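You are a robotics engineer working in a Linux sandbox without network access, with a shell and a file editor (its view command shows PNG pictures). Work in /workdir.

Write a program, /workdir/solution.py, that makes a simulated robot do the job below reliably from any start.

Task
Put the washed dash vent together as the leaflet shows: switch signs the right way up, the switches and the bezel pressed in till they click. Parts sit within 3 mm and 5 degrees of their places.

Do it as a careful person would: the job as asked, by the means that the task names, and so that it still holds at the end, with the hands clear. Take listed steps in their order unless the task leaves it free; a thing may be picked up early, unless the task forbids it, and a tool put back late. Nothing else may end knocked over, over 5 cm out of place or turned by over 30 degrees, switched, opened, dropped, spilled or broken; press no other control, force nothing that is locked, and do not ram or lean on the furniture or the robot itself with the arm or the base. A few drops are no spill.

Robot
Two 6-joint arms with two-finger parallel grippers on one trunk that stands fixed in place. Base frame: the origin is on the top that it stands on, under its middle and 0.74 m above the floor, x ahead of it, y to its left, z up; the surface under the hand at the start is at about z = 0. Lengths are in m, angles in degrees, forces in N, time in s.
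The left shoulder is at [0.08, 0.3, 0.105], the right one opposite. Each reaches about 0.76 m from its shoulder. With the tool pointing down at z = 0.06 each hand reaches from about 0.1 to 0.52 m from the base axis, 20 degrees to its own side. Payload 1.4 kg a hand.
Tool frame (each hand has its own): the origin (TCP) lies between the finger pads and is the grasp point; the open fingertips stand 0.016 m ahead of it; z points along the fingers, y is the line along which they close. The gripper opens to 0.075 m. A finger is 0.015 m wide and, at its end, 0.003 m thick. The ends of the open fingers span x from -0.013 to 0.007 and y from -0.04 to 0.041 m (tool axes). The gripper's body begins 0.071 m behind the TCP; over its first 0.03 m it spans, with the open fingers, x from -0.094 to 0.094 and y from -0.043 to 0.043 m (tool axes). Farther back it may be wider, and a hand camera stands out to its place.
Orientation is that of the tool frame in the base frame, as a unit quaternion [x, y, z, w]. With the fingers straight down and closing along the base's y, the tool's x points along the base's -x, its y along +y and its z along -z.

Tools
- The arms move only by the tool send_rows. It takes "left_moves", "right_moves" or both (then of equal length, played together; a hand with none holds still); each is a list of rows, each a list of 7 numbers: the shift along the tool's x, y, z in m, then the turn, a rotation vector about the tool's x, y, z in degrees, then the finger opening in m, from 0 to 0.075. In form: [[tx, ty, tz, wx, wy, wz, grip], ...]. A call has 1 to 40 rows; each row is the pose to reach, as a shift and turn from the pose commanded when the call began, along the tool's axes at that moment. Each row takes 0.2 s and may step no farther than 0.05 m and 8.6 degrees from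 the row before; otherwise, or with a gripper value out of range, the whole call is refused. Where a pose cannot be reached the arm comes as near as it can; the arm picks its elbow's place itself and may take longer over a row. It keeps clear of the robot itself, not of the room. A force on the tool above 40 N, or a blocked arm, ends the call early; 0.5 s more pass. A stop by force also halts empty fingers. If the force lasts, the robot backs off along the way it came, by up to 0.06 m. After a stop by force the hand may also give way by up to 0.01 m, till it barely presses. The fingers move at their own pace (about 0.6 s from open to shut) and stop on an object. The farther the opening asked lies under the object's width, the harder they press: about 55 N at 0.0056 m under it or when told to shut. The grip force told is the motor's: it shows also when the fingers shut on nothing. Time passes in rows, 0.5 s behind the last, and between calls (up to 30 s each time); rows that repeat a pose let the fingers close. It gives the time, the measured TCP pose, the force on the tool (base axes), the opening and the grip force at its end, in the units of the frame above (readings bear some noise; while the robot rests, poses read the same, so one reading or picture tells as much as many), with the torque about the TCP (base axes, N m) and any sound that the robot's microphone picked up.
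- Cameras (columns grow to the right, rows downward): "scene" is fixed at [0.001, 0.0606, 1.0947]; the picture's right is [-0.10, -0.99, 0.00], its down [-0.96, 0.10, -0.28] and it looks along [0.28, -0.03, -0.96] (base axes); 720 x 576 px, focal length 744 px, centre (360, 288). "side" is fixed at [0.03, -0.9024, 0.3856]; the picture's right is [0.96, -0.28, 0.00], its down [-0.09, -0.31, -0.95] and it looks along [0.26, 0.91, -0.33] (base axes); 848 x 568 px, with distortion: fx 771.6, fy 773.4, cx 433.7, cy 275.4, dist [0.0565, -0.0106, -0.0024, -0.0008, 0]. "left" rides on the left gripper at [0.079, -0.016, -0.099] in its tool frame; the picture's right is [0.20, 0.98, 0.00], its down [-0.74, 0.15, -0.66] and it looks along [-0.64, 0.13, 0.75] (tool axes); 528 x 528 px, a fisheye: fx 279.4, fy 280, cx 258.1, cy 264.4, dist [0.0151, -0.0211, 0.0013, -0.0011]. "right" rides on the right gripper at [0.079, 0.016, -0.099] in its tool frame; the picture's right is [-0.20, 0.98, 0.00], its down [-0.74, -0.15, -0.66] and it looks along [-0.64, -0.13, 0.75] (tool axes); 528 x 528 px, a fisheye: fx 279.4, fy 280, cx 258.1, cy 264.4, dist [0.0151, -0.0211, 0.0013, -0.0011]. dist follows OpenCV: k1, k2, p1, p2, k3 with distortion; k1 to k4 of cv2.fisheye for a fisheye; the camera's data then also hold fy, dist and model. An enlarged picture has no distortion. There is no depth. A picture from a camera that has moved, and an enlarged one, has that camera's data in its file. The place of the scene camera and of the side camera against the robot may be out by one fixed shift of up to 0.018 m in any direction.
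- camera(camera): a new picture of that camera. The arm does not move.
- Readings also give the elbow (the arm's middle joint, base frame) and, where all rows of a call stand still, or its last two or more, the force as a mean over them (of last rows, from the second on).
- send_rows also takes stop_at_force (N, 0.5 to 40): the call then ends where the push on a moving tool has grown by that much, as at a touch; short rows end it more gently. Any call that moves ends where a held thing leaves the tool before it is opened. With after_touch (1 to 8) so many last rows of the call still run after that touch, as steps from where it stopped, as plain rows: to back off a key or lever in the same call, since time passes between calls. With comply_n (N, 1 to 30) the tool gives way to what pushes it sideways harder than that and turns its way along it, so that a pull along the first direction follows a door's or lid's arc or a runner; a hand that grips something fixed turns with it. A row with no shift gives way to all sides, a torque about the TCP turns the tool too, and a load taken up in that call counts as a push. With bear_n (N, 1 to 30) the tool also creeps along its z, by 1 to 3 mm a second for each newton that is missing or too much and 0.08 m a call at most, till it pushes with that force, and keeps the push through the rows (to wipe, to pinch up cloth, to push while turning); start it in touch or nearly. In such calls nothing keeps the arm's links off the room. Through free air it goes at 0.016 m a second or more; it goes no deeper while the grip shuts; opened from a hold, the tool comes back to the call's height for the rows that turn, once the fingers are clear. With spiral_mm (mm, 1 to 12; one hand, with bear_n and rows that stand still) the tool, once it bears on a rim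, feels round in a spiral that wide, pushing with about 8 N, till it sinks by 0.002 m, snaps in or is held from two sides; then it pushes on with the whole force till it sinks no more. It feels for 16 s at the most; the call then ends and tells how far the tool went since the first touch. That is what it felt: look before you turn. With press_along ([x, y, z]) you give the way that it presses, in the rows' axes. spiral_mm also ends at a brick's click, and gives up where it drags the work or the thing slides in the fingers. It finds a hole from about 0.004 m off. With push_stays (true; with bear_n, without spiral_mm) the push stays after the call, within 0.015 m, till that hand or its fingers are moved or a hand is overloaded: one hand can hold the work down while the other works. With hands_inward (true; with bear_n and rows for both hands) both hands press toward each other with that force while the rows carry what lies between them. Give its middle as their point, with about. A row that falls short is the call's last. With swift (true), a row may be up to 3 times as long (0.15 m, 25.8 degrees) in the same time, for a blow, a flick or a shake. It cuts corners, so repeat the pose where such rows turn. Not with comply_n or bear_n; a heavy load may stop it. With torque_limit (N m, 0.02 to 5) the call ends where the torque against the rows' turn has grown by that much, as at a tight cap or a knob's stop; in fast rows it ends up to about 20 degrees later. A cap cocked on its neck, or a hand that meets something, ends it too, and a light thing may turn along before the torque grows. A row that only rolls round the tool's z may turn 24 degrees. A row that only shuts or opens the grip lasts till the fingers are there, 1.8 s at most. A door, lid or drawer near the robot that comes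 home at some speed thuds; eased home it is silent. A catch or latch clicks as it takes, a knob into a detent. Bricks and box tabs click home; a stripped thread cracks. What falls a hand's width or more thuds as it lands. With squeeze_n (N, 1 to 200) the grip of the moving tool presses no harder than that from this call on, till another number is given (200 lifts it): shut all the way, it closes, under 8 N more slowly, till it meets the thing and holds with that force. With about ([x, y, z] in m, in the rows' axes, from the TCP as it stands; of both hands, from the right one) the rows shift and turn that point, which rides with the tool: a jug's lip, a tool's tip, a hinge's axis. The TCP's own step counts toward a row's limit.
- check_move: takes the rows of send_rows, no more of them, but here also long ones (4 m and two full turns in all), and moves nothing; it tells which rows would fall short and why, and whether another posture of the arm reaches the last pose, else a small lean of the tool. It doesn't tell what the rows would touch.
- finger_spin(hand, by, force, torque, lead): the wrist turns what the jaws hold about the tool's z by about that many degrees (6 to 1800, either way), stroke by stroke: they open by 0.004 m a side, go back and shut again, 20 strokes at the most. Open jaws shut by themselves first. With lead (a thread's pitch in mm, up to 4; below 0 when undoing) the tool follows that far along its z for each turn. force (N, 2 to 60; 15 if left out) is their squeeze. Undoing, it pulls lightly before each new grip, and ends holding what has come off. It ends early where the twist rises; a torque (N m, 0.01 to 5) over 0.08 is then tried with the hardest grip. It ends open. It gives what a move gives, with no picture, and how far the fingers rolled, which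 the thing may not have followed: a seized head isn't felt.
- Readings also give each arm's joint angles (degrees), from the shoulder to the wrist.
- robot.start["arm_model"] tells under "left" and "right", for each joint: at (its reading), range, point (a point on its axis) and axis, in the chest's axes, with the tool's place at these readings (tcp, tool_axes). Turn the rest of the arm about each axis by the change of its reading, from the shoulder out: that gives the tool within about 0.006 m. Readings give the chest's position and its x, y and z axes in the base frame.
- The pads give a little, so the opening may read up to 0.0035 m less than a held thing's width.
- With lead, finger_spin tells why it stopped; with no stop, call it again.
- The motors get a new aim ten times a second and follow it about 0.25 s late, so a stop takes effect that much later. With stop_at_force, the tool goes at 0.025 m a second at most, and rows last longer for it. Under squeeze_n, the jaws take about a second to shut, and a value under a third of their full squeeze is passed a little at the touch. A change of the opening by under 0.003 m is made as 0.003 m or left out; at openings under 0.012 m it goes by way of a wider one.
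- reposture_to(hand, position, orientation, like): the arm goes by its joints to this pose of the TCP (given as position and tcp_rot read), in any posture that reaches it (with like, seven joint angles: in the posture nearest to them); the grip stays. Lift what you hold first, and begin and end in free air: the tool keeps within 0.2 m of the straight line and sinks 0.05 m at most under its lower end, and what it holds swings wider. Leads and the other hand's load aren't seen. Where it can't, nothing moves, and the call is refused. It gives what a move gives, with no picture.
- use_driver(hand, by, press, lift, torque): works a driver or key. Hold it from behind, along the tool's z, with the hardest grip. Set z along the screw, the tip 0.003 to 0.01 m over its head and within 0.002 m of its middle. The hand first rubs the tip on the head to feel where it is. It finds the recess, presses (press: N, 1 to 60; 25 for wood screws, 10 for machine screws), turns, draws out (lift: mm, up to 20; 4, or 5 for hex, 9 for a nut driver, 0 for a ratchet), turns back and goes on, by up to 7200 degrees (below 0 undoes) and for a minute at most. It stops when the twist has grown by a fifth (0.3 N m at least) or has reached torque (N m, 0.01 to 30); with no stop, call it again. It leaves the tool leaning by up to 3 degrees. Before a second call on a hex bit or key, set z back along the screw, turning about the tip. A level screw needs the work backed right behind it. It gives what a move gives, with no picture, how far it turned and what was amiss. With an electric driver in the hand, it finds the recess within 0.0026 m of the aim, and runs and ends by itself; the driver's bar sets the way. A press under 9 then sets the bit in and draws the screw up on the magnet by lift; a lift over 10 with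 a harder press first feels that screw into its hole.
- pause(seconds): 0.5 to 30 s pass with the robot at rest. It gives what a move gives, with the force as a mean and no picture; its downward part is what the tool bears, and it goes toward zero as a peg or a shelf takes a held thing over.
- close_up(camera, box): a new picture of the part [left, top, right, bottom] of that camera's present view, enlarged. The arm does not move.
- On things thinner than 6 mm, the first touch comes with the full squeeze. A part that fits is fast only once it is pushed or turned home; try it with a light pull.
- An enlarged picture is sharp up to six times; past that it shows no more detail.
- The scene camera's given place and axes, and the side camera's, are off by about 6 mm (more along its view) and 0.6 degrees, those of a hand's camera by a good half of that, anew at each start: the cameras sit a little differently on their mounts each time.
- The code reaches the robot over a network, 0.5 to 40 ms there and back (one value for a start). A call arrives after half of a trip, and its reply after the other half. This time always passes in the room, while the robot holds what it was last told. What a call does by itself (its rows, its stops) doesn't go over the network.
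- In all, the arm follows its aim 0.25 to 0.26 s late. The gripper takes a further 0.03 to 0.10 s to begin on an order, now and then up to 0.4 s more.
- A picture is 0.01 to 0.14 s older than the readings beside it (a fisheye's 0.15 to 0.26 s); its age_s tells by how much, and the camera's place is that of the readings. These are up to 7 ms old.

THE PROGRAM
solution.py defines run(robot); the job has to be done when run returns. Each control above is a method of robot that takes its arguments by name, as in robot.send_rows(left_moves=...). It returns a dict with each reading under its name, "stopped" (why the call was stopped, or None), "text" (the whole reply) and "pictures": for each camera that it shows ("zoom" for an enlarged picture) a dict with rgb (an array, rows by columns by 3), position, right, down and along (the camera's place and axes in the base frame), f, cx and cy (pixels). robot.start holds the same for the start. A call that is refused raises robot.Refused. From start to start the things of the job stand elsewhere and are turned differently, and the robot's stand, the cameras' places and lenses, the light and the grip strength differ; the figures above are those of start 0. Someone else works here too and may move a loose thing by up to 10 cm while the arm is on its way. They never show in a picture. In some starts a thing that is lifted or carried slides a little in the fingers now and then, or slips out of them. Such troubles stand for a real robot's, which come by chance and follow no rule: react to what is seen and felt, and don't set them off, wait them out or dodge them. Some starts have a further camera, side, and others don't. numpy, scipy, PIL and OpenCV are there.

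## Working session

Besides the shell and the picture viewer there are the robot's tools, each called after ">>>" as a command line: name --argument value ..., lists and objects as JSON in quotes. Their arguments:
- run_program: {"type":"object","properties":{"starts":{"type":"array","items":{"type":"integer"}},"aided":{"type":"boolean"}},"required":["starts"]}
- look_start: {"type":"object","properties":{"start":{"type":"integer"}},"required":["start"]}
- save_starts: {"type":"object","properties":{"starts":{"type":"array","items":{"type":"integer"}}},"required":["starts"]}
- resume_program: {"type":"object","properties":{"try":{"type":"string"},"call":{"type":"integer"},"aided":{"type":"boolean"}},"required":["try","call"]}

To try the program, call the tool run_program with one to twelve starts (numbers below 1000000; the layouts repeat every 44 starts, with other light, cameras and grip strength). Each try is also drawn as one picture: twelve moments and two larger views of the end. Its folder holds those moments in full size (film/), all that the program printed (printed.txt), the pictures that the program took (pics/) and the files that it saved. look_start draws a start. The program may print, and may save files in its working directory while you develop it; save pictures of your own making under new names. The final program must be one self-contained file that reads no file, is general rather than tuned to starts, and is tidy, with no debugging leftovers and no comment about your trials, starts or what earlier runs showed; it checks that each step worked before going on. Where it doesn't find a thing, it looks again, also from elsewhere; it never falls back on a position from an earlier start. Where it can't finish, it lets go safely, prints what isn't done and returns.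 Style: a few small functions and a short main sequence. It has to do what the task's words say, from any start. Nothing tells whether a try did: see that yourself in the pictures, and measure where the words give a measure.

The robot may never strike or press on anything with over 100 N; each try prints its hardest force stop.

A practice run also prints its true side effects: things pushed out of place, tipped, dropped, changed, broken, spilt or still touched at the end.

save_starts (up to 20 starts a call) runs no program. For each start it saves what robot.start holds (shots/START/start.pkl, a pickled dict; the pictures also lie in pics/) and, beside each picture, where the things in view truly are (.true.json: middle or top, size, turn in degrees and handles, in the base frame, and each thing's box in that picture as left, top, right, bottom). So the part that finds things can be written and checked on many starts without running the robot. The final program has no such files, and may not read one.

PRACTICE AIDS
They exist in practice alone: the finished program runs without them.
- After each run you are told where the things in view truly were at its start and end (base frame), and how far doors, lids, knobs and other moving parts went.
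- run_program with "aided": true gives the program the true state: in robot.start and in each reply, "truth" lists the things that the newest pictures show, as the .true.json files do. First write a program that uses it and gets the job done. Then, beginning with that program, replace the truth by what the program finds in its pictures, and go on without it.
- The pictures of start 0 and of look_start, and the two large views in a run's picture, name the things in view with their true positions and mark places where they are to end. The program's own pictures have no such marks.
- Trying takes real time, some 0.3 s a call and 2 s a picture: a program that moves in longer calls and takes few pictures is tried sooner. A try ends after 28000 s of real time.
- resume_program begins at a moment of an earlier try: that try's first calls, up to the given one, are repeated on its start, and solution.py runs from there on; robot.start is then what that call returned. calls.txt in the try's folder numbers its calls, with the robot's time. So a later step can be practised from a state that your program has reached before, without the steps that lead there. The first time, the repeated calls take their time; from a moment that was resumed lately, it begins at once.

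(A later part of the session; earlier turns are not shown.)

```bash
cd /workdir; cat src/f_arm.py src/g_ground.py src/h_plan.py
```

```text
# ---------------------------------------------------------------- an arm

BAND = np.array([0.33, 0.65, 0.68, 0.45, 0.33, 0.42])       # how far friction lets each joint rest from its aim
SHAKE = np.array([0.6, 1.0, -1.1, 0.8, 0.5, 0.8])           # a swing that frees each joint
PLAY = np.array([0.35, 0.1, 0.1, 0.1, 0.2, 0.2])            # the share of that lag that the link adds to its motor's
LOCAL = np.array([0.15, 0.12, 0.15, 0.2, 0.2, 0.25])        # joint errors that hold only near one posture
FIRST_DOUBT = spread(15, 15, 4, 0.6, 0.6, 1, 2, 2, 2, 0.4, 0.4, 0.4, 1, 1, 1, 2, 2, 2.5, 0.01, 0.1, 0.15, 0.3, 0.3, 0.01, *LOCAL)
BALLS = np.array([55, 45, 45, 60, 40, 40, 45, 40, 45, 45, 75, 35, 25, 35])


class Setback(Exception):
    """A step did not come out as it should."""


class Arm:
    """One arm. It learns how its true poses in the work frame differ from its readings.

    errors holds the base's and the tool's offsets, the joints' offsets, their give under weight, and local errors.
    """

    def __init__(self, robot, side):
        start = robot.start
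        self.robot, self.side, self.sign = robot, side, 1 if side == "left" else -1
        self.load, self.hold, self.taken = None, None, None     # the part in hand, its grip now and as it was taken
        self.mounted, self.clicked, self.shunned = 0.0, False, []
        self.chain = Chain(start["arm_model"][side],
                           pose(np.array(start["chest position"]) * 1000, np.array(start["chest axes"]).T))
        self.read(start)
        self.aim, self.grip, self.base = self.joints.copy(), 75.0, np.eye(4)
        self.wide = Picture(start["pictures"][side])
        self.mount = inv(self.chain.forward(self.joints)) @ self.wide.pose
        self.mount[:3, 3] = 79, np.copysign(16.3, self.mount[1, 3]), -99.8
        self.errors = np.r_[np.zeros(18), 0, 0.05, 0.1, 0.8, 0.6, 0, np.zeros(6)]
        self.doubt = FIRST_DOUBT.copy()

    def read(self, reply):
        joints = np.array(reply[self.side + "_joint angles"])[self.chain.used]
        told = pose(np.array(reply[self.side + "_position"]) * 1000,
                    Rotation.from_quat(reply[self.side + "_tcp_rot"]).as_matrix())
        tool = self.chain.forward(joints)
        slopes = gap(tool, self.chain.forward(joints + 0.01 * np.eye(6))) / 0.01
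        self.joints = joints + np.linalg.solve(slopes @ slopes.T + 1.5 * np.eye(6), slopes @ gap(tool, told))
        self.opening, self.reply = reply[self.side + "_opening"] * 1000, reply
        self.clicked |= any(sound in str(reply.get("heard")) for sound in ("snap", "click"))
        self.force = np.array(reply.get(self.side + "_mean force", reply[self.side + "_ft_force"]))

    def bend(self, joints, errors):
        return errors[..., 12:18] + errors[..., 18:24] * self.chain.loads(joints) + errors[..., 24:]

    def tool_at(self, joints, errors=None):
        errors = self.errors if errors is None else errors
        chain = self.chain.forward(joints + self.bend(joints, errors))
        return twist(errors[..., :6]) @ self.base @ chain @ twist(errors[..., 6:12])

    def tool(self, errors=None):
        return self.tool_at(self.joints - PLAY * np.clip(self.aim - self.joints, -2 * BAND, 2 * BAND), errors)

    def eye(self):
        return self.tool() @ self.mount

    def solve(self, goals):
        """The joint readings at which the tool truly has these poses."""
        joints = self.chain.solve(inv(self.stand()) @ goals @ inv(twist(self.errors[6:12])))
        return joints - self.bend(joints - self.bend(joints, self.errors), self.errors)

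    def stand(self):
        """The base's pose in the work frame."""
        return twist(self.errors[:6]) @ self.base

    def balls(self, joints):
        """Centres of balls that cover the arm and its hand, of the sizes in BALLS."""
        shoulder, elbow, bend, wrist = np.moveaxis(self.chain.hinges(self.chain.links(joints))[0][..., 1:5, :], -2, 0)
        motor = (self.chain.links(joints)[..., 3, :, :] @ np.r_[self.chain.points[4] - (45, 0, 0), 1])[..., :3]
        bones = np.stack([*np.linspace(shoulder, elbow, 4), *np.linspace(elbow, bend, 4)[1:], wrist, motor], axis=-2)
        hand = place(self.tool_at(joints), [(-45, 0, -125), (-40, 0, -65), (-10, 0, -10), (40, 0, -120), (90, 0, -110)])
        return np.concatenate([place(self.stand(), bones), hand], axis=-2)

    def eye_slopes(self):
        """How the work frame, as the camera sees it, moves with each of the errors."""
        nudged = self.tool(self.errors + 0.01 * np.eye(len(self.errors))) @ self.mount
        return gap(inv(self.eye()), inv(nudged)).T / 0.01

    def doubt_at(self, frame):
        """The covariance of where the camera should see a pose of the work frame."""
        slopes = carry(frame) @ self.eye_slopes()
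        return slopes @ self.doubt @ slopes.T

    def learn(self, fit):
        """Takes in a fit of the fixtures."""
        slopes = self.eye_slopes()
        self.doubt = inv(inv(self.doubt) + slopes.T @ fit.knowledge @ slopes)
        self.errors = self.errors + self.doubt @ slopes.T @ fit.knowledge @ gap(inv(self.eye()), fit.frame)

    def look(self, points=None, masked=True):
        """A picture of the hand's camera: the whole view, or enlarged round these points of the work frame."""
        if points is None:
            picture = Picture(self.robot.camera(camera=self.side)["pictures"][self.side])
        else:
            picture = enlarged(self.robot, self.side, self.wide, place(inv(self.eye()), points))
        for corners in fingers(self.opening) + [palm(self.opening)] if masked else ():
            picture.block(place(inv(self.mount), corners), 0.8)
        return picture

    def find_mount(self):
        """Finds where the camera sits on the hand, from where it sees the fingers."""
        outline = Shape(*map(Block, fingers(self.opening)))
        outline.sharp[:] = False
        outline.one[outline.points[:, 2] < -49] = outline.two[outline.points[:, 2] < -49] = 0
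        picture = self.look(place(self.tool(), box(10, self.opening + 30, (-40, 25))), masked=False)
        guesses = [shift(z=nearer) @ inv(self.mount) for nearer in range(-16, 17, 4)]
        fit = search_edges(picture, outline, guesses, 70, told_in(inv(self.mount), spread(8, 8, 8, 0.3, 0.3, 0.3)), scale=2, tries=8)
        note("mount", self.side, "%.2f" % fit.support, inv(fit.frame)[:3, 3])
        if fit.support > max(self.mounted, 0.55):
            self.mount, self.mounted = inv(fit.frame), fit.support

    def rows(self, path):
        steps = gap(self.chain.forward(self.aim), self.chain.forward(np.array(path))) / (1000, 1000, 1000, 1, 1, 1)
        return [[*step, self.grip / 1000] for step in steps.tolist()]

    def send(self, path, **options):
        """Runs the aim through these joint angles and tells why it stopped, if it did."""
        before = self.joints
        for first in range(0, len(path), 40):
            piece = path[first:first + 40]
            self.read(self.robot.send_rows(**{self.side + "_moves": self.rows(piece)}, **options))
            self.aim = self.joints.copy() if self.reply["stopped"] else np.array(piece[-1])
            if self.reply["stopped"]:
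                break
        kept = np.exp(-0.01 - norm(self.joints - before) / 60)
        scale = np.r_[np.ones(24), np.full(6, kept)]
        self.errors, self.doubt = self.errors * scale, self.doubt * np.outer(scale, scale)
        self.doubt[24:, 24:] += np.diag(LOCAL ** 2 * (1 - kept ** 2))
        return self.reply["stopped"]

    def spaced(self, stops, longest=42.0):
        """Joint angles that lead through the stops, in steps of the tool of up to that many mm."""
        path = []
        for start, stop in zip(stops, stops[1:]):
            tools = self.chain.forward(np.linspace(start, stop, 7))
            steps = 6 * gap(tools[:-1], tools[1:])
            count = int(np.maximum(norm(steps[:, :3], axis=1), 5.6 * norm(steps[:, 3:], axis=1)).max() / longest) + 1
            path += list(np.linspace(start, stop, count + 1)[1:])

    def travel(self, stops, longest=42.0):
        path = self.spaced([self.aim, *stops, stops[-1], stops[-1]], longest)
        for piece in np.array_split(path, len(path) // 41 + 1):
            stopped = self.send(piece)
            self.aim = np.clip(self.aim, self.joints - 1.5 * BAND, self.joints + 1.5 * BAND)
            if stopped or np.abs(piece[-1] - self.joints).max() > 5:
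                raise Setback(f"the {self.side} arm fell short ({stopped})")

    def set_grip(self, opening, **options):
        self.grip = float(np.clip(opening, 0, 75))
        self.send([self.aim], **options)

    def glide(self, goal, step=6.0):
        """Goes straight to a pose, with each joint's aim ahead by what its friction takes."""
        way = gap(self.tool(), goal)
        count = int(max(norm(way[:3]), 2 * norm(way[3:])) / step) + 1
        path = self.solve(self.tool() @ twist(np.outer(np.arange(1, count + 1) / count, way)))
        if self.chain.room(path).min() < 0.3:
            raise Setback(f"the {self.side} arm is at the end of its reach")
        path += BAND * np.clip((path - self.joints) / 0.25, -1, 1)
        if stopped := self.send(self.spaced([self.aim, *path, path[-1]])):
            raise Setback(f"the {self.side} arm was stopped ({stopped})")

    def reach(self, goal, step=6.0):
        """Glides to a pose, and again where it has come to rest off it."""
        for _ in range(3):
            self.glide(goal, step)
            note("    reach", gap(goal, self.tool()))
            if norm(gap(goal, self.tool())[:3]) < 2:
                break

    def settle(self, goal):
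        """Comes to rest at a near pose with a dying swing, which friction can't hold short of it."""
        swing = self.solve(goal) + np.outer(np.r_[np.linspace(1.3, 0.3, 12) * (-1) ** np.arange(12), 0], SHAKE)
        for _ in range(2):
            self.send(self.spaced([self.aim, *swing]))
            self.aim = self.joints.copy()
            if np.abs(gap(goal, self.tool())).max() < 1.5:
                break

# ---------------------------------------------------------------- keeping clear

MARGIN = 14     # a hand on its way stays this far from everything
LOOSE = 32      # no loose part stands higher than this
PARKED = np.array([-140, 22, 60, 75, 90, 0.0])


class Ground:
    """The height of what stands on the table, in cells of 1 mm."""

    LOW, SIZE = np.array([-450, -900]), np.array([1000, 1800])

    def __init__(self, items):
        self.heights, self.widened = np.zeros(self.SIZE[::-1], np.int16), {}
        solids = [(solid, frame, place(frame, solid.corners)) for shape, frame in items for solid in shape.solids]
        for solid, frame, corners in sorted(solids, key=lambda item: item[2][:, 2].max()):
            rings = [self.cell(place(frame, ring)) for ring in solid.rings] or [cv2.convexHull(self.cell(corners))]
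            cv2.fillPoly(self.heights, rings, int(round(corners[:, 2].max())))

    def cell(self, points):
        return np.clip(np.round(points[..., :2] - self.LOW), 0, self.SIZE - 1).astype(np.int32)

    def clearance(self, points, beside):
        """How far each set of points is above all that is within that many mm beside it."""
        if beside not in self.widened:
            disc = cv2.getStructuringElement(cv2.MORPH_ELLIPSE if beside < 15 else cv2.MORPH_RECT, (2 * beside + 1,) * 2)
            self.widened[beside] = cv2.dilate(self.heights, disc)
        column, row = np.moveaxis(self.cell(points), -1, 0)
        return (points[..., 2] - self.widened[beside][row, column]).min(axis=-1)


def arm_clear(arm, ground, joints):
    """How far the forearm and the wrist keep off the ground."""
    return ground.clearance(arm.balls(joints)[..., 4:9, :], 50) - 50


def apart(balls, other_balls):
    """How far two arms are from each other."""
    return (norm(balls[..., :, None, :] - other_balls[..., None, :, :], axis=-1) - BALLS - BALLS[:, None]).min(axis=(-1, -2))


def bulk(arm):
    """Points of the hand and of what it holds, in the tool's frame."""
    carried = [place(inv(arm.hold["pose"]), arm.load.shape.points[::4])] if arm.load else []
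    return np.vstack(hand_points(round(max(arm.opening, arm.grip))) + carried)


def route(arm, other, ground, goal):
    """The shortest free way to a posture, by way of raised postures at either end."""
    points, other_balls = bulk(arm), other.balls(other.joints)

    def margins(joints):
        hand = place(arm.tool_at(joints), points)
        return np.array([arm.chain.room(joints), ground.clearance(hand, MARGIN) - MARGIN, ground.clearance(hand, 2) - MARGIN,
                         hand[..., 2].min(axis=-1) - LOOSE - MARGIN, arm_clear(arm, ground, joints),
                         apart(arm.balls(joints), other_balls)]).T

    def free(start, end):
        along = margins(np.linspace(start, end, int(np.abs(end - start).max() / 1.5) + 2))
        return (along > np.minimum(along[[0, -1]].min(axis=0), 0) - 1.5).all()

    def raised(joints):
        lifted = arm.solve(pose([(0, 0, z) for z in (25, 50, 90, 140)]) @ arm.tool_at(joints))
        leaned = joints + np.outer((6, 12, 20, 30), (0, -1, 0, 0, 0, 0))
        folded = np.array([(joints[0] - swing, -15, 85, pitch, 90, joints[5]) for swing in (0, 30) for pitch in (40, 70)])
        near, folded = (stops[margins(stops).min(axis=1) > 0] for stops in (np.vstack([lifted, leaned]), folded))
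        stops = [[stop] for stop in (*near, *folded) if free(joints, stop)]
        return [[]] + stops + [way + [stop] for way in stops[:3] for stop in folded if free(way[0], stop)]

    if free(arm.joints, goal):
        return [goal]
    ways = [([arm.joints] + first, last[::-1] + [goal]) for first, last in itertools.product(raised(arm.joints), raised(goal))]
    for first, last in sorted(ways, key=lambda way: norm(np.diff(way[0] + way[1], axis=0), axis=1).sum()):
        if free(first[-1], last[0]):
            return [stop for stop in first[1:] + last for _ in range(2)][:-1]
    raise Setback(f"the {arm.side} arm finds no free way")

# ---------------------------------------------------------------- choosing grips

SLACK = 6       # how far each finger stands off a part before it closes
SET_DOWN, HAND_OVER = 4.0, 4.0      # what those detours cost
SQUARE = [(0, 0)]       # how a hand may lean and turn off its grip; the part comes into line as the fingers close
SKEWED = list(itertools.product((0, 12, -12, 22, -22), (0, 20, -20)))


def strain(arm, joints):
    """What a posture costs: more near the joints' ends, stretched, folded, across the trunk, or where it has failed."""
    room, swing, elbow = arm.chain.room(joints), joints[..., 0], joints[..., 2]
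    excess = np.maximum([2 - room / 9, 2 - elbow / 25, (elbow - 130) / 10, (swing - 65) / 10], 0)
    shunned = sum(3 * np.exp(-(norm(joints - posture, axis=-1) / 30) ** 2) for posture in arm.shunned)
    return np.where(room > 3, (excess ** 2).sum(axis=0) + shunned, np.inf)


def levelled(tools, lean, yaw):
    """The tools, turned about their pinch so that the fingers are side by side but for a skew; and their former tilts."""
    tilts = np.degrees(np.arcsin(np.clip(tools[:, 2, 1], -1, 1)))
    pinches = tools[:, :3, 3] + PINCH * tools[:, :3, 2]
    axes = rotation((0, 0, yaw)) @ rotation(unit(np.cross((0, 0, 1), tools[:, :3, 1])) * (tilts[:, None] + lean)) @ tools[:, :3, :3]
    return pose(pinches - PINCH * axes[:, :, 2], axes), tilts


def stances(arm, ground, shape, frames, grips, lean=0, yaw=0):
    """For parts at these poses, each with its grip: the cost, the tool's pose, and how high above it the way is free."""
    tools, tilts = levelled(frames @ grips["pose"], lean, yaw)
    costs = strain(arm, arm.solve(tools)) + ((tilts + lean) / 12) ** 2 + 2.5 * (1 + tools[:, 2, 2]) + grips["price"]
    costs += np.where(grips["floor"] & (lean != 0), np.inf, (abs(lean) + abs(yaw)) / 8)
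    lifts = np.zeros(len(tools))
    for width in np.unique(grips["width"]):
        rows = np.flatnonzero(np.isfinite(costs) & (grips["width"] == width))
        for some in np.array_split(rows, len(rows) // 500 + 1):
            tips, body = (place(tools[some], points) for points in hand_points(round(width + 2 * SLACK)))
            rise, part = np.maximum(-ground.clearance(tips, 2), 0), place(frames[some], shape.corners)
            tools[some, 2, 3] += rise
            costs[some] += np.where((rise < 4.5) & (ground.clearance(body, 7) + rise > 7), rise / 4, np.inf)
            costs[some] += 1.5 * (ground.clearance(tips, 5) + rise < -3) + (ground.clearance(body, MARGIN) < MARGIN)
            lowest = np.minimum(tips[..., 2].min(axis=1), part[..., 2].min(axis=1))
            lifts[some] = MARGIN + 4 - np.min([*(ground.clearance(points, MARGIN + 3) for points in (tips, body, part)),
                                               tips[..., 2].min(axis=1) - part[..., 2].max(axis=1), lowest - LOOSE], axis=0)
    lifts = np.minimum(lifts, 125)
    rows = np.flatnonzero(np.isfinite(costs))
    if len(rows):
        above = arm.solve(pose(np.outer(lifts[rows], (0, 0, 1))) @ tools[rows])
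        costs[rows] += np.where(arm_clear(arm, ground, arm.solve(tools[rows])) > 0, strain(arm, above) + lifts[rows] / 60, np.inf)
    return costs, tools, lifts


def efforts(arms, ground, shape, frames, grips, skews=SQUARE):
    """What it costs to take up or put down a part: by arm, pose of the part, and grip."""
    axes = frames[:, None, 2, :3, None] * grips["pose"][None, :, :3, :3]
    stations, ways = np.nonzero((axes[..., 2].sum(axis=-1) < -0.5) & (abs(axes[..., 1].sum(axis=-1)) < 0.5))
    costs = np.full((2, len(frames), len(grips)), np.inf)
    for number, arm in enumerate(arms if len(ways) else ()):
        costs[number, stations, ways] = np.min([stances(arm, ground, shape, frames[stations], grips[ways], *skew)[0] for skew in skews], axis=0)
    return costs


def free_spots(arms, ground, size):
    """A few places where the table is bare, within good reach of both arms or of one."""
    grid = np.array([(x, y, 0.0) for x in range(-200, 200, 15) for y in range(-540, 541, 15)])
    grid = grid[(ground.clearance(grid[:, None], size) >= 0) & (place(inv(arms[0].base), grid)[:, 0] > 90)]
    off = [abs(norm(grid - place(arm.stand(), arm.chain.points[0] * (1, 1, 0)), axis=1) - 300) for arm in arms]
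    spots = []
    for costs in (np.maximum(*off), np.maximum(*off), *(one + 0.1 * two for one, two in (off, off[::-1]))):
        spots += [spot for spot in grid[np.argsort(costs)] if all(norm(spot - other) > 70 for other in spots)][:1]
    return spots


def table_poses(arms, ground, kind):
    """Poses in which a part can be put down for a new grip."""
    rests = kind.rests if kind.name.endswith("switch") else kind.rests[:1]
    if kind.name.endswith("vane"):
        rests = rests @ kind.twins
    return np.array([shift(*spot) @ turn(z=yaw) @ rest for spot in free_spots(arms, ground, int(kind.radius) + 18)
                     for yaw in range(0, 360, 20) for rest in rests]).reshape(-1, 4, 4)


@functools.cache
def swept_hand(width):
    """The solids that a hand sweeps as it comes up to a part and closes on it."""
    wide = width + 2 * SLACK
    swept = [np.vstack(pair) for pair in zip(fingers(width), fingers(wide))] + hand_body(wide)
    return [Block(np.vstack([corners, corners - (0, 0, 60)])) for corners in swept]


def hands_fit(one, two):
    """Whether two hands can hold a part at once by these grips."""
    for first, second in ((one, two), (two, one)):
        tips, body = (place(inv(first["pose"]) @ second["pose"], points) for points in hand_points(round(second["width"] + 2 * SLACK)))
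        for number, block in enumerate(swept_hand(first["width"])):
            if block.depth(tips).max() > (-4 if number < 4 else -10) or block.depth(body).max() > -10:
                return False
    return True


def air_efforts(arms, ground, grips):
    """Poses of a part in the air between the arms, and what they cost by arm, pose and grip."""
    middle = place(arms[0].stand(), (290, 0, 190))
    frames = pose(middle, Rotation.random(400, random_state=1).as_matrix())
    costs = np.full((2, len(frames), len(grips)), np.inf)
    for number, arm in enumerate(arms):
        tools = frames[:, None] @ grips["pose"]
        rows = (tools[..., 1, 2] * arm.sign < -0.25) & (tools[..., 2, 2] < 0.2) & (tools[..., 0, 2] > -0.3)
        joints = arm.solve(tools[rows])
        clear = (arm_clear(arm, ground, joints) > 0) & (ground.clearance(place(tools[rows], np.vstack(hand_body(40))), 50) > 30)
        behind = strain(arm, arm.solve(tools[rows] @ shift(z=-90)))
        costs[number][rows] = np.where(clear, strain(arm, joints) + behind + np.maximum(tools[rows][:, 2, 2] + 0.5, 0), np.inf)
    return frames, costs + grips["price"]


class Step:
    """Which arm is to hold a part by which grip, and what comes next: "seat", "table" or "hand" at a pose."""

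    def __init__(self, arm, grip, action, frame, next_grip=None):
        self.arm, self.grip, self.action, self.frame, self.next_grip = arm, grip, action, frame, next_grip


def plan(arms, ground, part, grips, starts, goals):
    """The first step of the cheapest way to one of the goal poses; starts is the cost of each arm's first grip."""
    direct = efforts(arms, ground, part.shape, goals, grips) + np.where(grips["seats"], 0, np.inf)
    ahead = direct.min(axis=1)
    if (starts + ahead).min() < starts.min() + ahead.min() + SET_DOWN:
        side, way = np.unravel_index((starts + ahead).argmin(), starts.shape)
        return Step(arms[side], grips[way], "seat", goals[direct[side, :, way].argmin()])
    spots = table_poses(arms, ground, part.kind)
    table, (places, air) = efforts(arms, ground, part.shape, spots, grips), air_efforts(arms, ground, grips)
    meet = np.array([(air[0, :, way, None] + air[1]).min(axis=0) for way in range(len(grips))])
    meet[np.isfinite(meet) & ~fitting_pairs(part.kind, grips, np.isfinite(meet))] = np.inf
    for _ in range(4):
        by_table = table + (table + ahead[:, None]).min(axis=(0, 2))[:, None] + SET_DOWN
        by_hand = np.array([meet + ahead[1], meet.T + ahead[0]]) + HAND_OVER
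        options = np.array([direct.min(axis=1), by_table.min(axis=1, initial=np.inf), by_hand.min(axis=2)])
        ahead = options.min(axis=0)
    action, side, way = np.unravel_index((options + starts).argmin(), options.shape)
    note("plan", part.kind.name, "cost %.1f" % (options + starts).min(), "first %.1f" % starts[side, way])
    if np.isinf(options[action, side, way] + starts[side, way]):
        raise Setback(f"no grip gets the {part.kind.name} to its place")
    if action == 0:
        return Step(arms[side], grips[way], "seat", goals[direct[side, :, way].argmin()])
    if action == 1:
        return Step(arms[side], grips[way], "table", spots[by_table[side, :, way].argmin()])
    taken = by_hand[side, way].argmin()
    return Step(arms[side], grips[way], "hand", places[(air[side, :, way] + air[1 - side, :, taken]).argmin()], grips[taken])


def fitting_pairs(kind, grips, wanted):
    """For the wanted pairs of grips, whether two hands can use them at once."""
    fits = np.zeros(wanted.shape, bool)
    for one, two in zip(*np.nonzero(np.triu(wanted | wanted.T))):
        if (one, two) not in kind.fitting or two >= len(kind.grips):
            kind.fitting[one, two] = hands_fit(grips[one], grips[two])
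        fits[one, two] = fits[two, one] = kind.fitting[one, two]
    return fits
```

```bash
cd /workdir; cat src/i_survey.py src/j_bench.py
```

```text
# ---------------------------------------------------------------- finding the parts

MAP = np.stack(np.meshgrid(np.arange(-340, 480, 2.0), np.arange(-630, 630, 2.0), 12, indexing="ij"), axis=-1)[:, :, 0]
TINTS = np.array([[1 / 3, 1, 0], [1 / 3, -1, 1], [1 / 3, 0, -1]], np.float32)
GREYS = np.array([(0, 0, 0), (-1, 0, 0)])
LIKELY, CERTAIN = 0.3, 0.65    # scores of a part's fit


def map_cell(points):
    return np.round((points - MAP[0, 0])[..., :2] / 2).astype(np.int32)


class SceneCamera:
    """The fixed camera. It finds its own pose in the work frame from the housing and the racks."""

    def __init__(self, robot):
        self.robot = robot
        self.take(Picture(robot.start["pictures"]["scene"]))

    def take(self, picture):
        guesses = [inv(picture.pose) @ shift(x, y) for x in (220, 300) for y in range(-200, 201, 80)]
        self.wide, self.fit = picture, search_edges(picture, FIXTURES, guesses, 0.065 * picture.focal[0],
                                                    spread(100, 100, 15, 1, 1, 3), scale=2, tries=6)

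    def eye(self):
        return inv(self.fit.frame)

    def look(self, points=None):
        if points is not None:
            return enlarged(self.robot, "scene", self.wide, place(self.fit.frame, points))
        self.take(Picture(self.robot.camera(camera="scene")["pictures"]["scene"]))
        return self.wide

    def base(self):
        """The pose of the robot's base in the work frame."""
        return upright(self.eye() @ inv(self.wide.pose))

    def leaflet(self):
        """The pose of the leaflet's stand in the work frame."""
        guesses = [self.fit.frame @ shift(260, y, 2) @ turn(z=yaw) @ LEANING for y in (-30, 90) for yaw in range(-16, 17, 4)]
        return upright(self.eye() @ search_edges(self.wide, LEAFLET, guesses, 60, spread(50, 80, 50, 10, 5, 10), scale=2, tries=6).frame)


class Overview:
    """A camera's whole view as a map of the table, in tints against the table's own."""

    def __init__(self, camera, hiding):
        picture = camera.look()
        self.camera, self.zooms, self.back = camera, [], inv(camera.eye())
        points = place(self.back, MAP)
        tints = np.log(picture.sample(picture.project(points))) @ TINTS
        self.open = (picture.inside(picture.project(points)) & (points[..., 2] > 50)).astype(np.uint8)
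        near = tints[(self.open > 0) & (norm(MAP[..., :2] / (1, 2), axis=-1) < 300)]
        self.hide(hiding)
        self.table = np.median(near[near[:, 0] >= np.median(near[:, 0])], axis=0)
        self.tints = tints - self.table
        levels = np.clip(self.tints * 50 + 150, 0, 255).astype(np.uint8)
        self.odd = np.minimum(norm(levels - cv2.medianBlur(levels, 13).astype(np.float32), axis=-1) / 8, 1) ** 2

    def hide(self, bodies):
        """Leaves out what these convex bodies hide."""
        eye = inv(self.back)[:3, 3]
        for corners in bodies:
            shadow = eye + (corners - eye) * (eye[2] - MAP[0, 0, 2]) / np.maximum(eye[2] - corners[:, 2:], 10)
            cv2.fillConvexPoly(self.open, cv2.convexHull(map_cell(shadow)[:, ::-1].copy()), 0)

    def spots(self, kind):
        """The places of a kind's tint, the likeliest first."""
        likely = kind.matches(self.tints) * self.open * (self.odd if kind.matches(GREYS).any() else 1)
        likely = cv2.GaussianBlur(likely.astype(np.float32), (0, 0), norm(np.ptp(kind.shape.solids[0].corners, axis=0)[:2]) / 7)
        peaks = np.argwhere((likely == cv2.dilate(likely, np.ones((21, 21)))) & (likely > 0.02))
        return [MAP[tuple(peak)] * (1, 1, 0) for peak in sorted(peaks, key=lambda peak: -likely[tuple(peak)])]

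    def zoom(self, points):
        """An enlarged picture that shows these points."""
        for picture in self.zooms:
            if picture.inside(picture.project(place(self.back, points))).all():
                return picture
        self.zooms.append(self.camera.look(points))
        return self.zooms[-1]

    def examine(self, kind, guesses, reach, others):
        """The part that fits best within reach mm of the guessed poses, and how well its edges and its tint agree."""
        points = place(np.array(guesses), kind.shape.corners).reshape(-1, 3)
        picture = self.zoom(box(*zip(points.min(axis=0) - (8, 8, 0), points.max(axis=0) + (8, 8, 0))))
        doubt = level_doubt(self.back, reach, reach, 1.2, 6, 6, 8)
        reach *= picture.focal[0] / norm(place(self.back, points.mean(axis=0)))
        fit = search_edges(picture, kind.shape, self.back @ guesses, reach, doubt,
                           [(shape, self.back @ frame) for shape, frame in others], tries=6)
        corners = kind.shape.solids[0].corners
        skin = picture.project(place(fit.frame, 0.75 * corners + 0.25 * corners.mean(axis=0)))
        tinted = kind.matches(np.log(picture.sample(skin[None])) @ TINTS - self.table).mean()
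        part = Part(kind, inv(self.back) @ fit.frame)
        part.score = fit.score * min(1, tinted / 0.5) * min(1, fit.count / len(kind.shape.points) / 0.15)
        note("   examine", kind.name, part.frame[:3, 3], "support %.2f %.2f tint %.2f count %.2f" % (fit.support, fit.least, tinted, fit.count / len(kind.shape.points)))
        return part

    def find(self, kind, count, known):
        """Up to that many more parts of a kind: in the racks, and then wherever its tint shows."""
        others, found = [(FIXTURES, np.eye(4))] + [(part.shape, part.frame) for part in known], []
        for home in kind.homes:
            if self.open[tuple(map_cell(home[:3, 3]))]:
                part = self.examine(kind, home @ EITHER_WAY, 3, others)
                part.frame = min(home @ EITHER_WAY, key=lambda frame: norm(gap(frame, part.frame)))
                part.score *= 2
                found = distinct(found + [part], known)
        for spot in self.spots(kind)[:count + 6]:
            if sum(part.score > CERTAIN for part in found) < count:
                found = distinct(found + [self.examine(kind, lying_at(kind, spot), 40 if kind is FRONT else 16, others)], known)
        for part in found[:count]:
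            self.hide([place(part.frame, solid.corners) for solid in part.shape.solids if kind is not FRONT])
        return found[:count]


def lying_at(kind, spot):
    """The poses in which a part may lie at a place."""
    height = RACK_TOP * any(rack.under(spot[None]) for rack in RACKS.solids)
    return (shift(*spot[:2], height) @ EVERY_WAY[:, None] @ kind.rests).reshape(-1, 4, 4)


def distinct(found, known):
    """The likely parts, best first, without those that lie in a better or a known one."""
    kept = []
    for part in sorted(found, key=lambda part: -part.score):
        middle = place(part.frame, part.shape.corners.mean(axis=0, keepdims=True))
        inside = [solid.depth(place(inv(other.frame), middle))[0] > -5 for other in known + kept
                  if other.kind is not FRONT for solid in other.shape.solids]
        if part.score > LIKELY and not any(inside):
            kept.append(part)
    return kept

# ---------------------------------------------------------------- the bench

LOOKOUTS = [(-90, 90), (110, 90), (0, 380), (250, 300), (-170, 200), (0, 0)]     # where each hand looks, on its own side


class Bench:
    """The robot, and what it knows of the things on the table."""

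    def __init__(self, robot):
        self.scene, self.arms, self.parts = SceneCamera(robot), [Arm(robot, side) for side in ("left", "right")], []
        self.base, self.leaflet = self.scene.base(), self.scene.leaflet()
        for arm in self.arms:
            arm.base = self.base

    def other(self, arm):
        return self.arms[arm is self.arms[0]]

    def lying(self, without=None):
        """The parts that no hand holds."""
        return [part for part in self.parts if part not in (without, *(arm.load for arm in self.arms))]

    def ground(self, without=None):
        fixed = [(SURROUNDS, np.eye(4)), (TRUNK, self.base), (LEAFLET_STAND, self.leaflet)]
        return Ground(fixed + [(part.shape, part.frame) for part in self.lying(without)])

    def go(self, arm, joints):
        if arm.chain.room(joints) < 1:
            raise Setback(f"the {arm.side} arm can't reach there")
        arm.travel(route(arm, self.other(arm), self.ground(), joints))

    def park(self, arm):
        if np.abs(arm.joints - PARKED).max() > 5:
            self.go(arm, PARKED)

    def visit(self, arm, tool):
        """Takes a hand to a pose, with the other arm out of its way, and finds where it truly is."""
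        self.park(self.other(arm))
        self.go(arm, arm.solve(tool))
        if arm.mounted < 0.7 and not arm.load:
            arm.find_mount()
        self.locate(arm)

    def overlook(self, arm, x, y):
        """Takes a hand to where its camera has a good view of a place on the table."""
        tools = np.array([shift(x, y) @ yaw @ turn(y=180 - tilt) @ shift(-40, 0, -170) for yaw in EVERY_WAY for tilt in (0, 15, 30)])
        ground, joints = self.ground(), arm.solve(tools)
        clear = np.minimum(ground.clearance(place(tools, bulk(arm)), 40) - 30, arm_clear(arm, ground, joints)) > 0
        costs = np.where(clear, strain(arm, joints) + 5 * tools[:, 2, 2] + abs(joints[:, 5]) / 300, np.inf)
        if np.isinf(costs.min()):
            raise Setback(f"the {arm.side} hand can't look there")
        self.visit(arm, tools[costs.argmin()])

    def locate(self, arm):
        """Corrects an arm's errors from where its camera sees the housing and the racks."""
        picture, expected, hiding = arm.look(), inv(arm.eye()), self.hiding(arm)
        doubt = 4 * arm.doubt_at(np.eye(4)) + spread(1, 1, 1, 0.05, 0.05, 0.05)
        fit = search_edges(picture, FIXTURES, [expected], 12, doubt, hiding, 2, 2)
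        if fit.support < 0.72 and len(picture.edges_of(FIXTURES, expected, hiding)[0]) > 300:
            guesses = [turn(*turned) @ expected for turned in itertools.product((-4, 0, 4), (-4, 0, 4), range(-9, 10, 3))]
            wider = search_edges(picture, FIXTURES, guesses, 30, spread(30, 30, 20, 6, 6, 6), hiding, 2, 8)
            note("  locate wider %.2f %.2f" % (fit.support, wider.support))
            if wider.support > max(fit.support + 0.1, 0.7):
                fit, arm.doubt = wider, arm.doubt + FIRST_DOUBT / 4
        before = arm.tool()
        if fit.support > 0.62 and fit.least > 0.4 and fit.count > 60:
            arm.learn(fit)
        note("  locate", arm.side, "%.2f %.2f" % (fit.support, fit.least), fit.count, gap(before, arm.tool()))

    def hiding(self, arm, without=None):
        """The things that may hide something from a hand's camera, with their poses in its frame."""
        near = [part for part in self.lying(without) if norm(part.frame[:2, 3] - arm.tool()[:2, 3]) < 130]
        held = [(arm.load.shape, inv(arm.hold["pose"] @ arm.mount))] if arm.load not in (None, without) else []
        other = self.other(arm)
        return [(part.shape, inv(arm.eye()) @ part.frame) for part in near] + held + [
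            (hand_shape(round(other.opening)), inv(arm.eye()) @ other.tool())]

    def calibrate(self, arm):
        """Finds a hand's camera on its hand, and the arm's errors over the housing."""
        arm.grip = 40
        for x, y in ((0, 160), (-20, 0)):
            self.overlook(arm, x, arm.sign * y)

    def search(self, camera, wanted):
        """Looks through a camera for the parts that are still missing."""
        bodies = [box(100, 294, (0, TOP)), box(50, 336, (0, 27)), place(self.leaflet @ LEANING, LEAFLET.corners)]
        bodies += [place(self.base, solid.corners) for solid in TRUNK.solids[1:]]
        bodies += [middle + box(*[1.4 * size] * 3) for arm in self.arms if arm is not camera for middle, size in zip(arm.balls(arm.joints), BALLS)]
        overview = Overview(camera, bodies)
        for kind in KINDS:
            if count := wanted.count(kind) - sum(part.kind is kind and not part.seated for part in self.parts):
                self.parts += overview.find(kind, count, self.lying())
        note("survey", [(part.kind.name[:4], *part.frame[:3, 3].round().astype(int).tolist(), round(float(part.score), 2)) for part in self.lying() if not part.seated])

    def survey(self, wanted):
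        """Finds the loose parts anew. If the first that is wanted doesn't show, the hands go and look."""
        self.parts = [part for part in self.parts if part.seated or part not in self.lying()]
        for arm in self.arms:
            self.park(arm)
        self.search(self.scene, wanted)
        for (x, y), arm in itertools.product(LOOKOUTS, self.arms):
            if self.loose(wanted[0]):
                return
            with contextlib.suppress(Setback):
                self.overlook(arm, x, arm.sign * y)
                self.search(arm, wanted)

    def loose(self, kind):
        return [part for part in self.parts if part.kind is kind and not part.seated]
```

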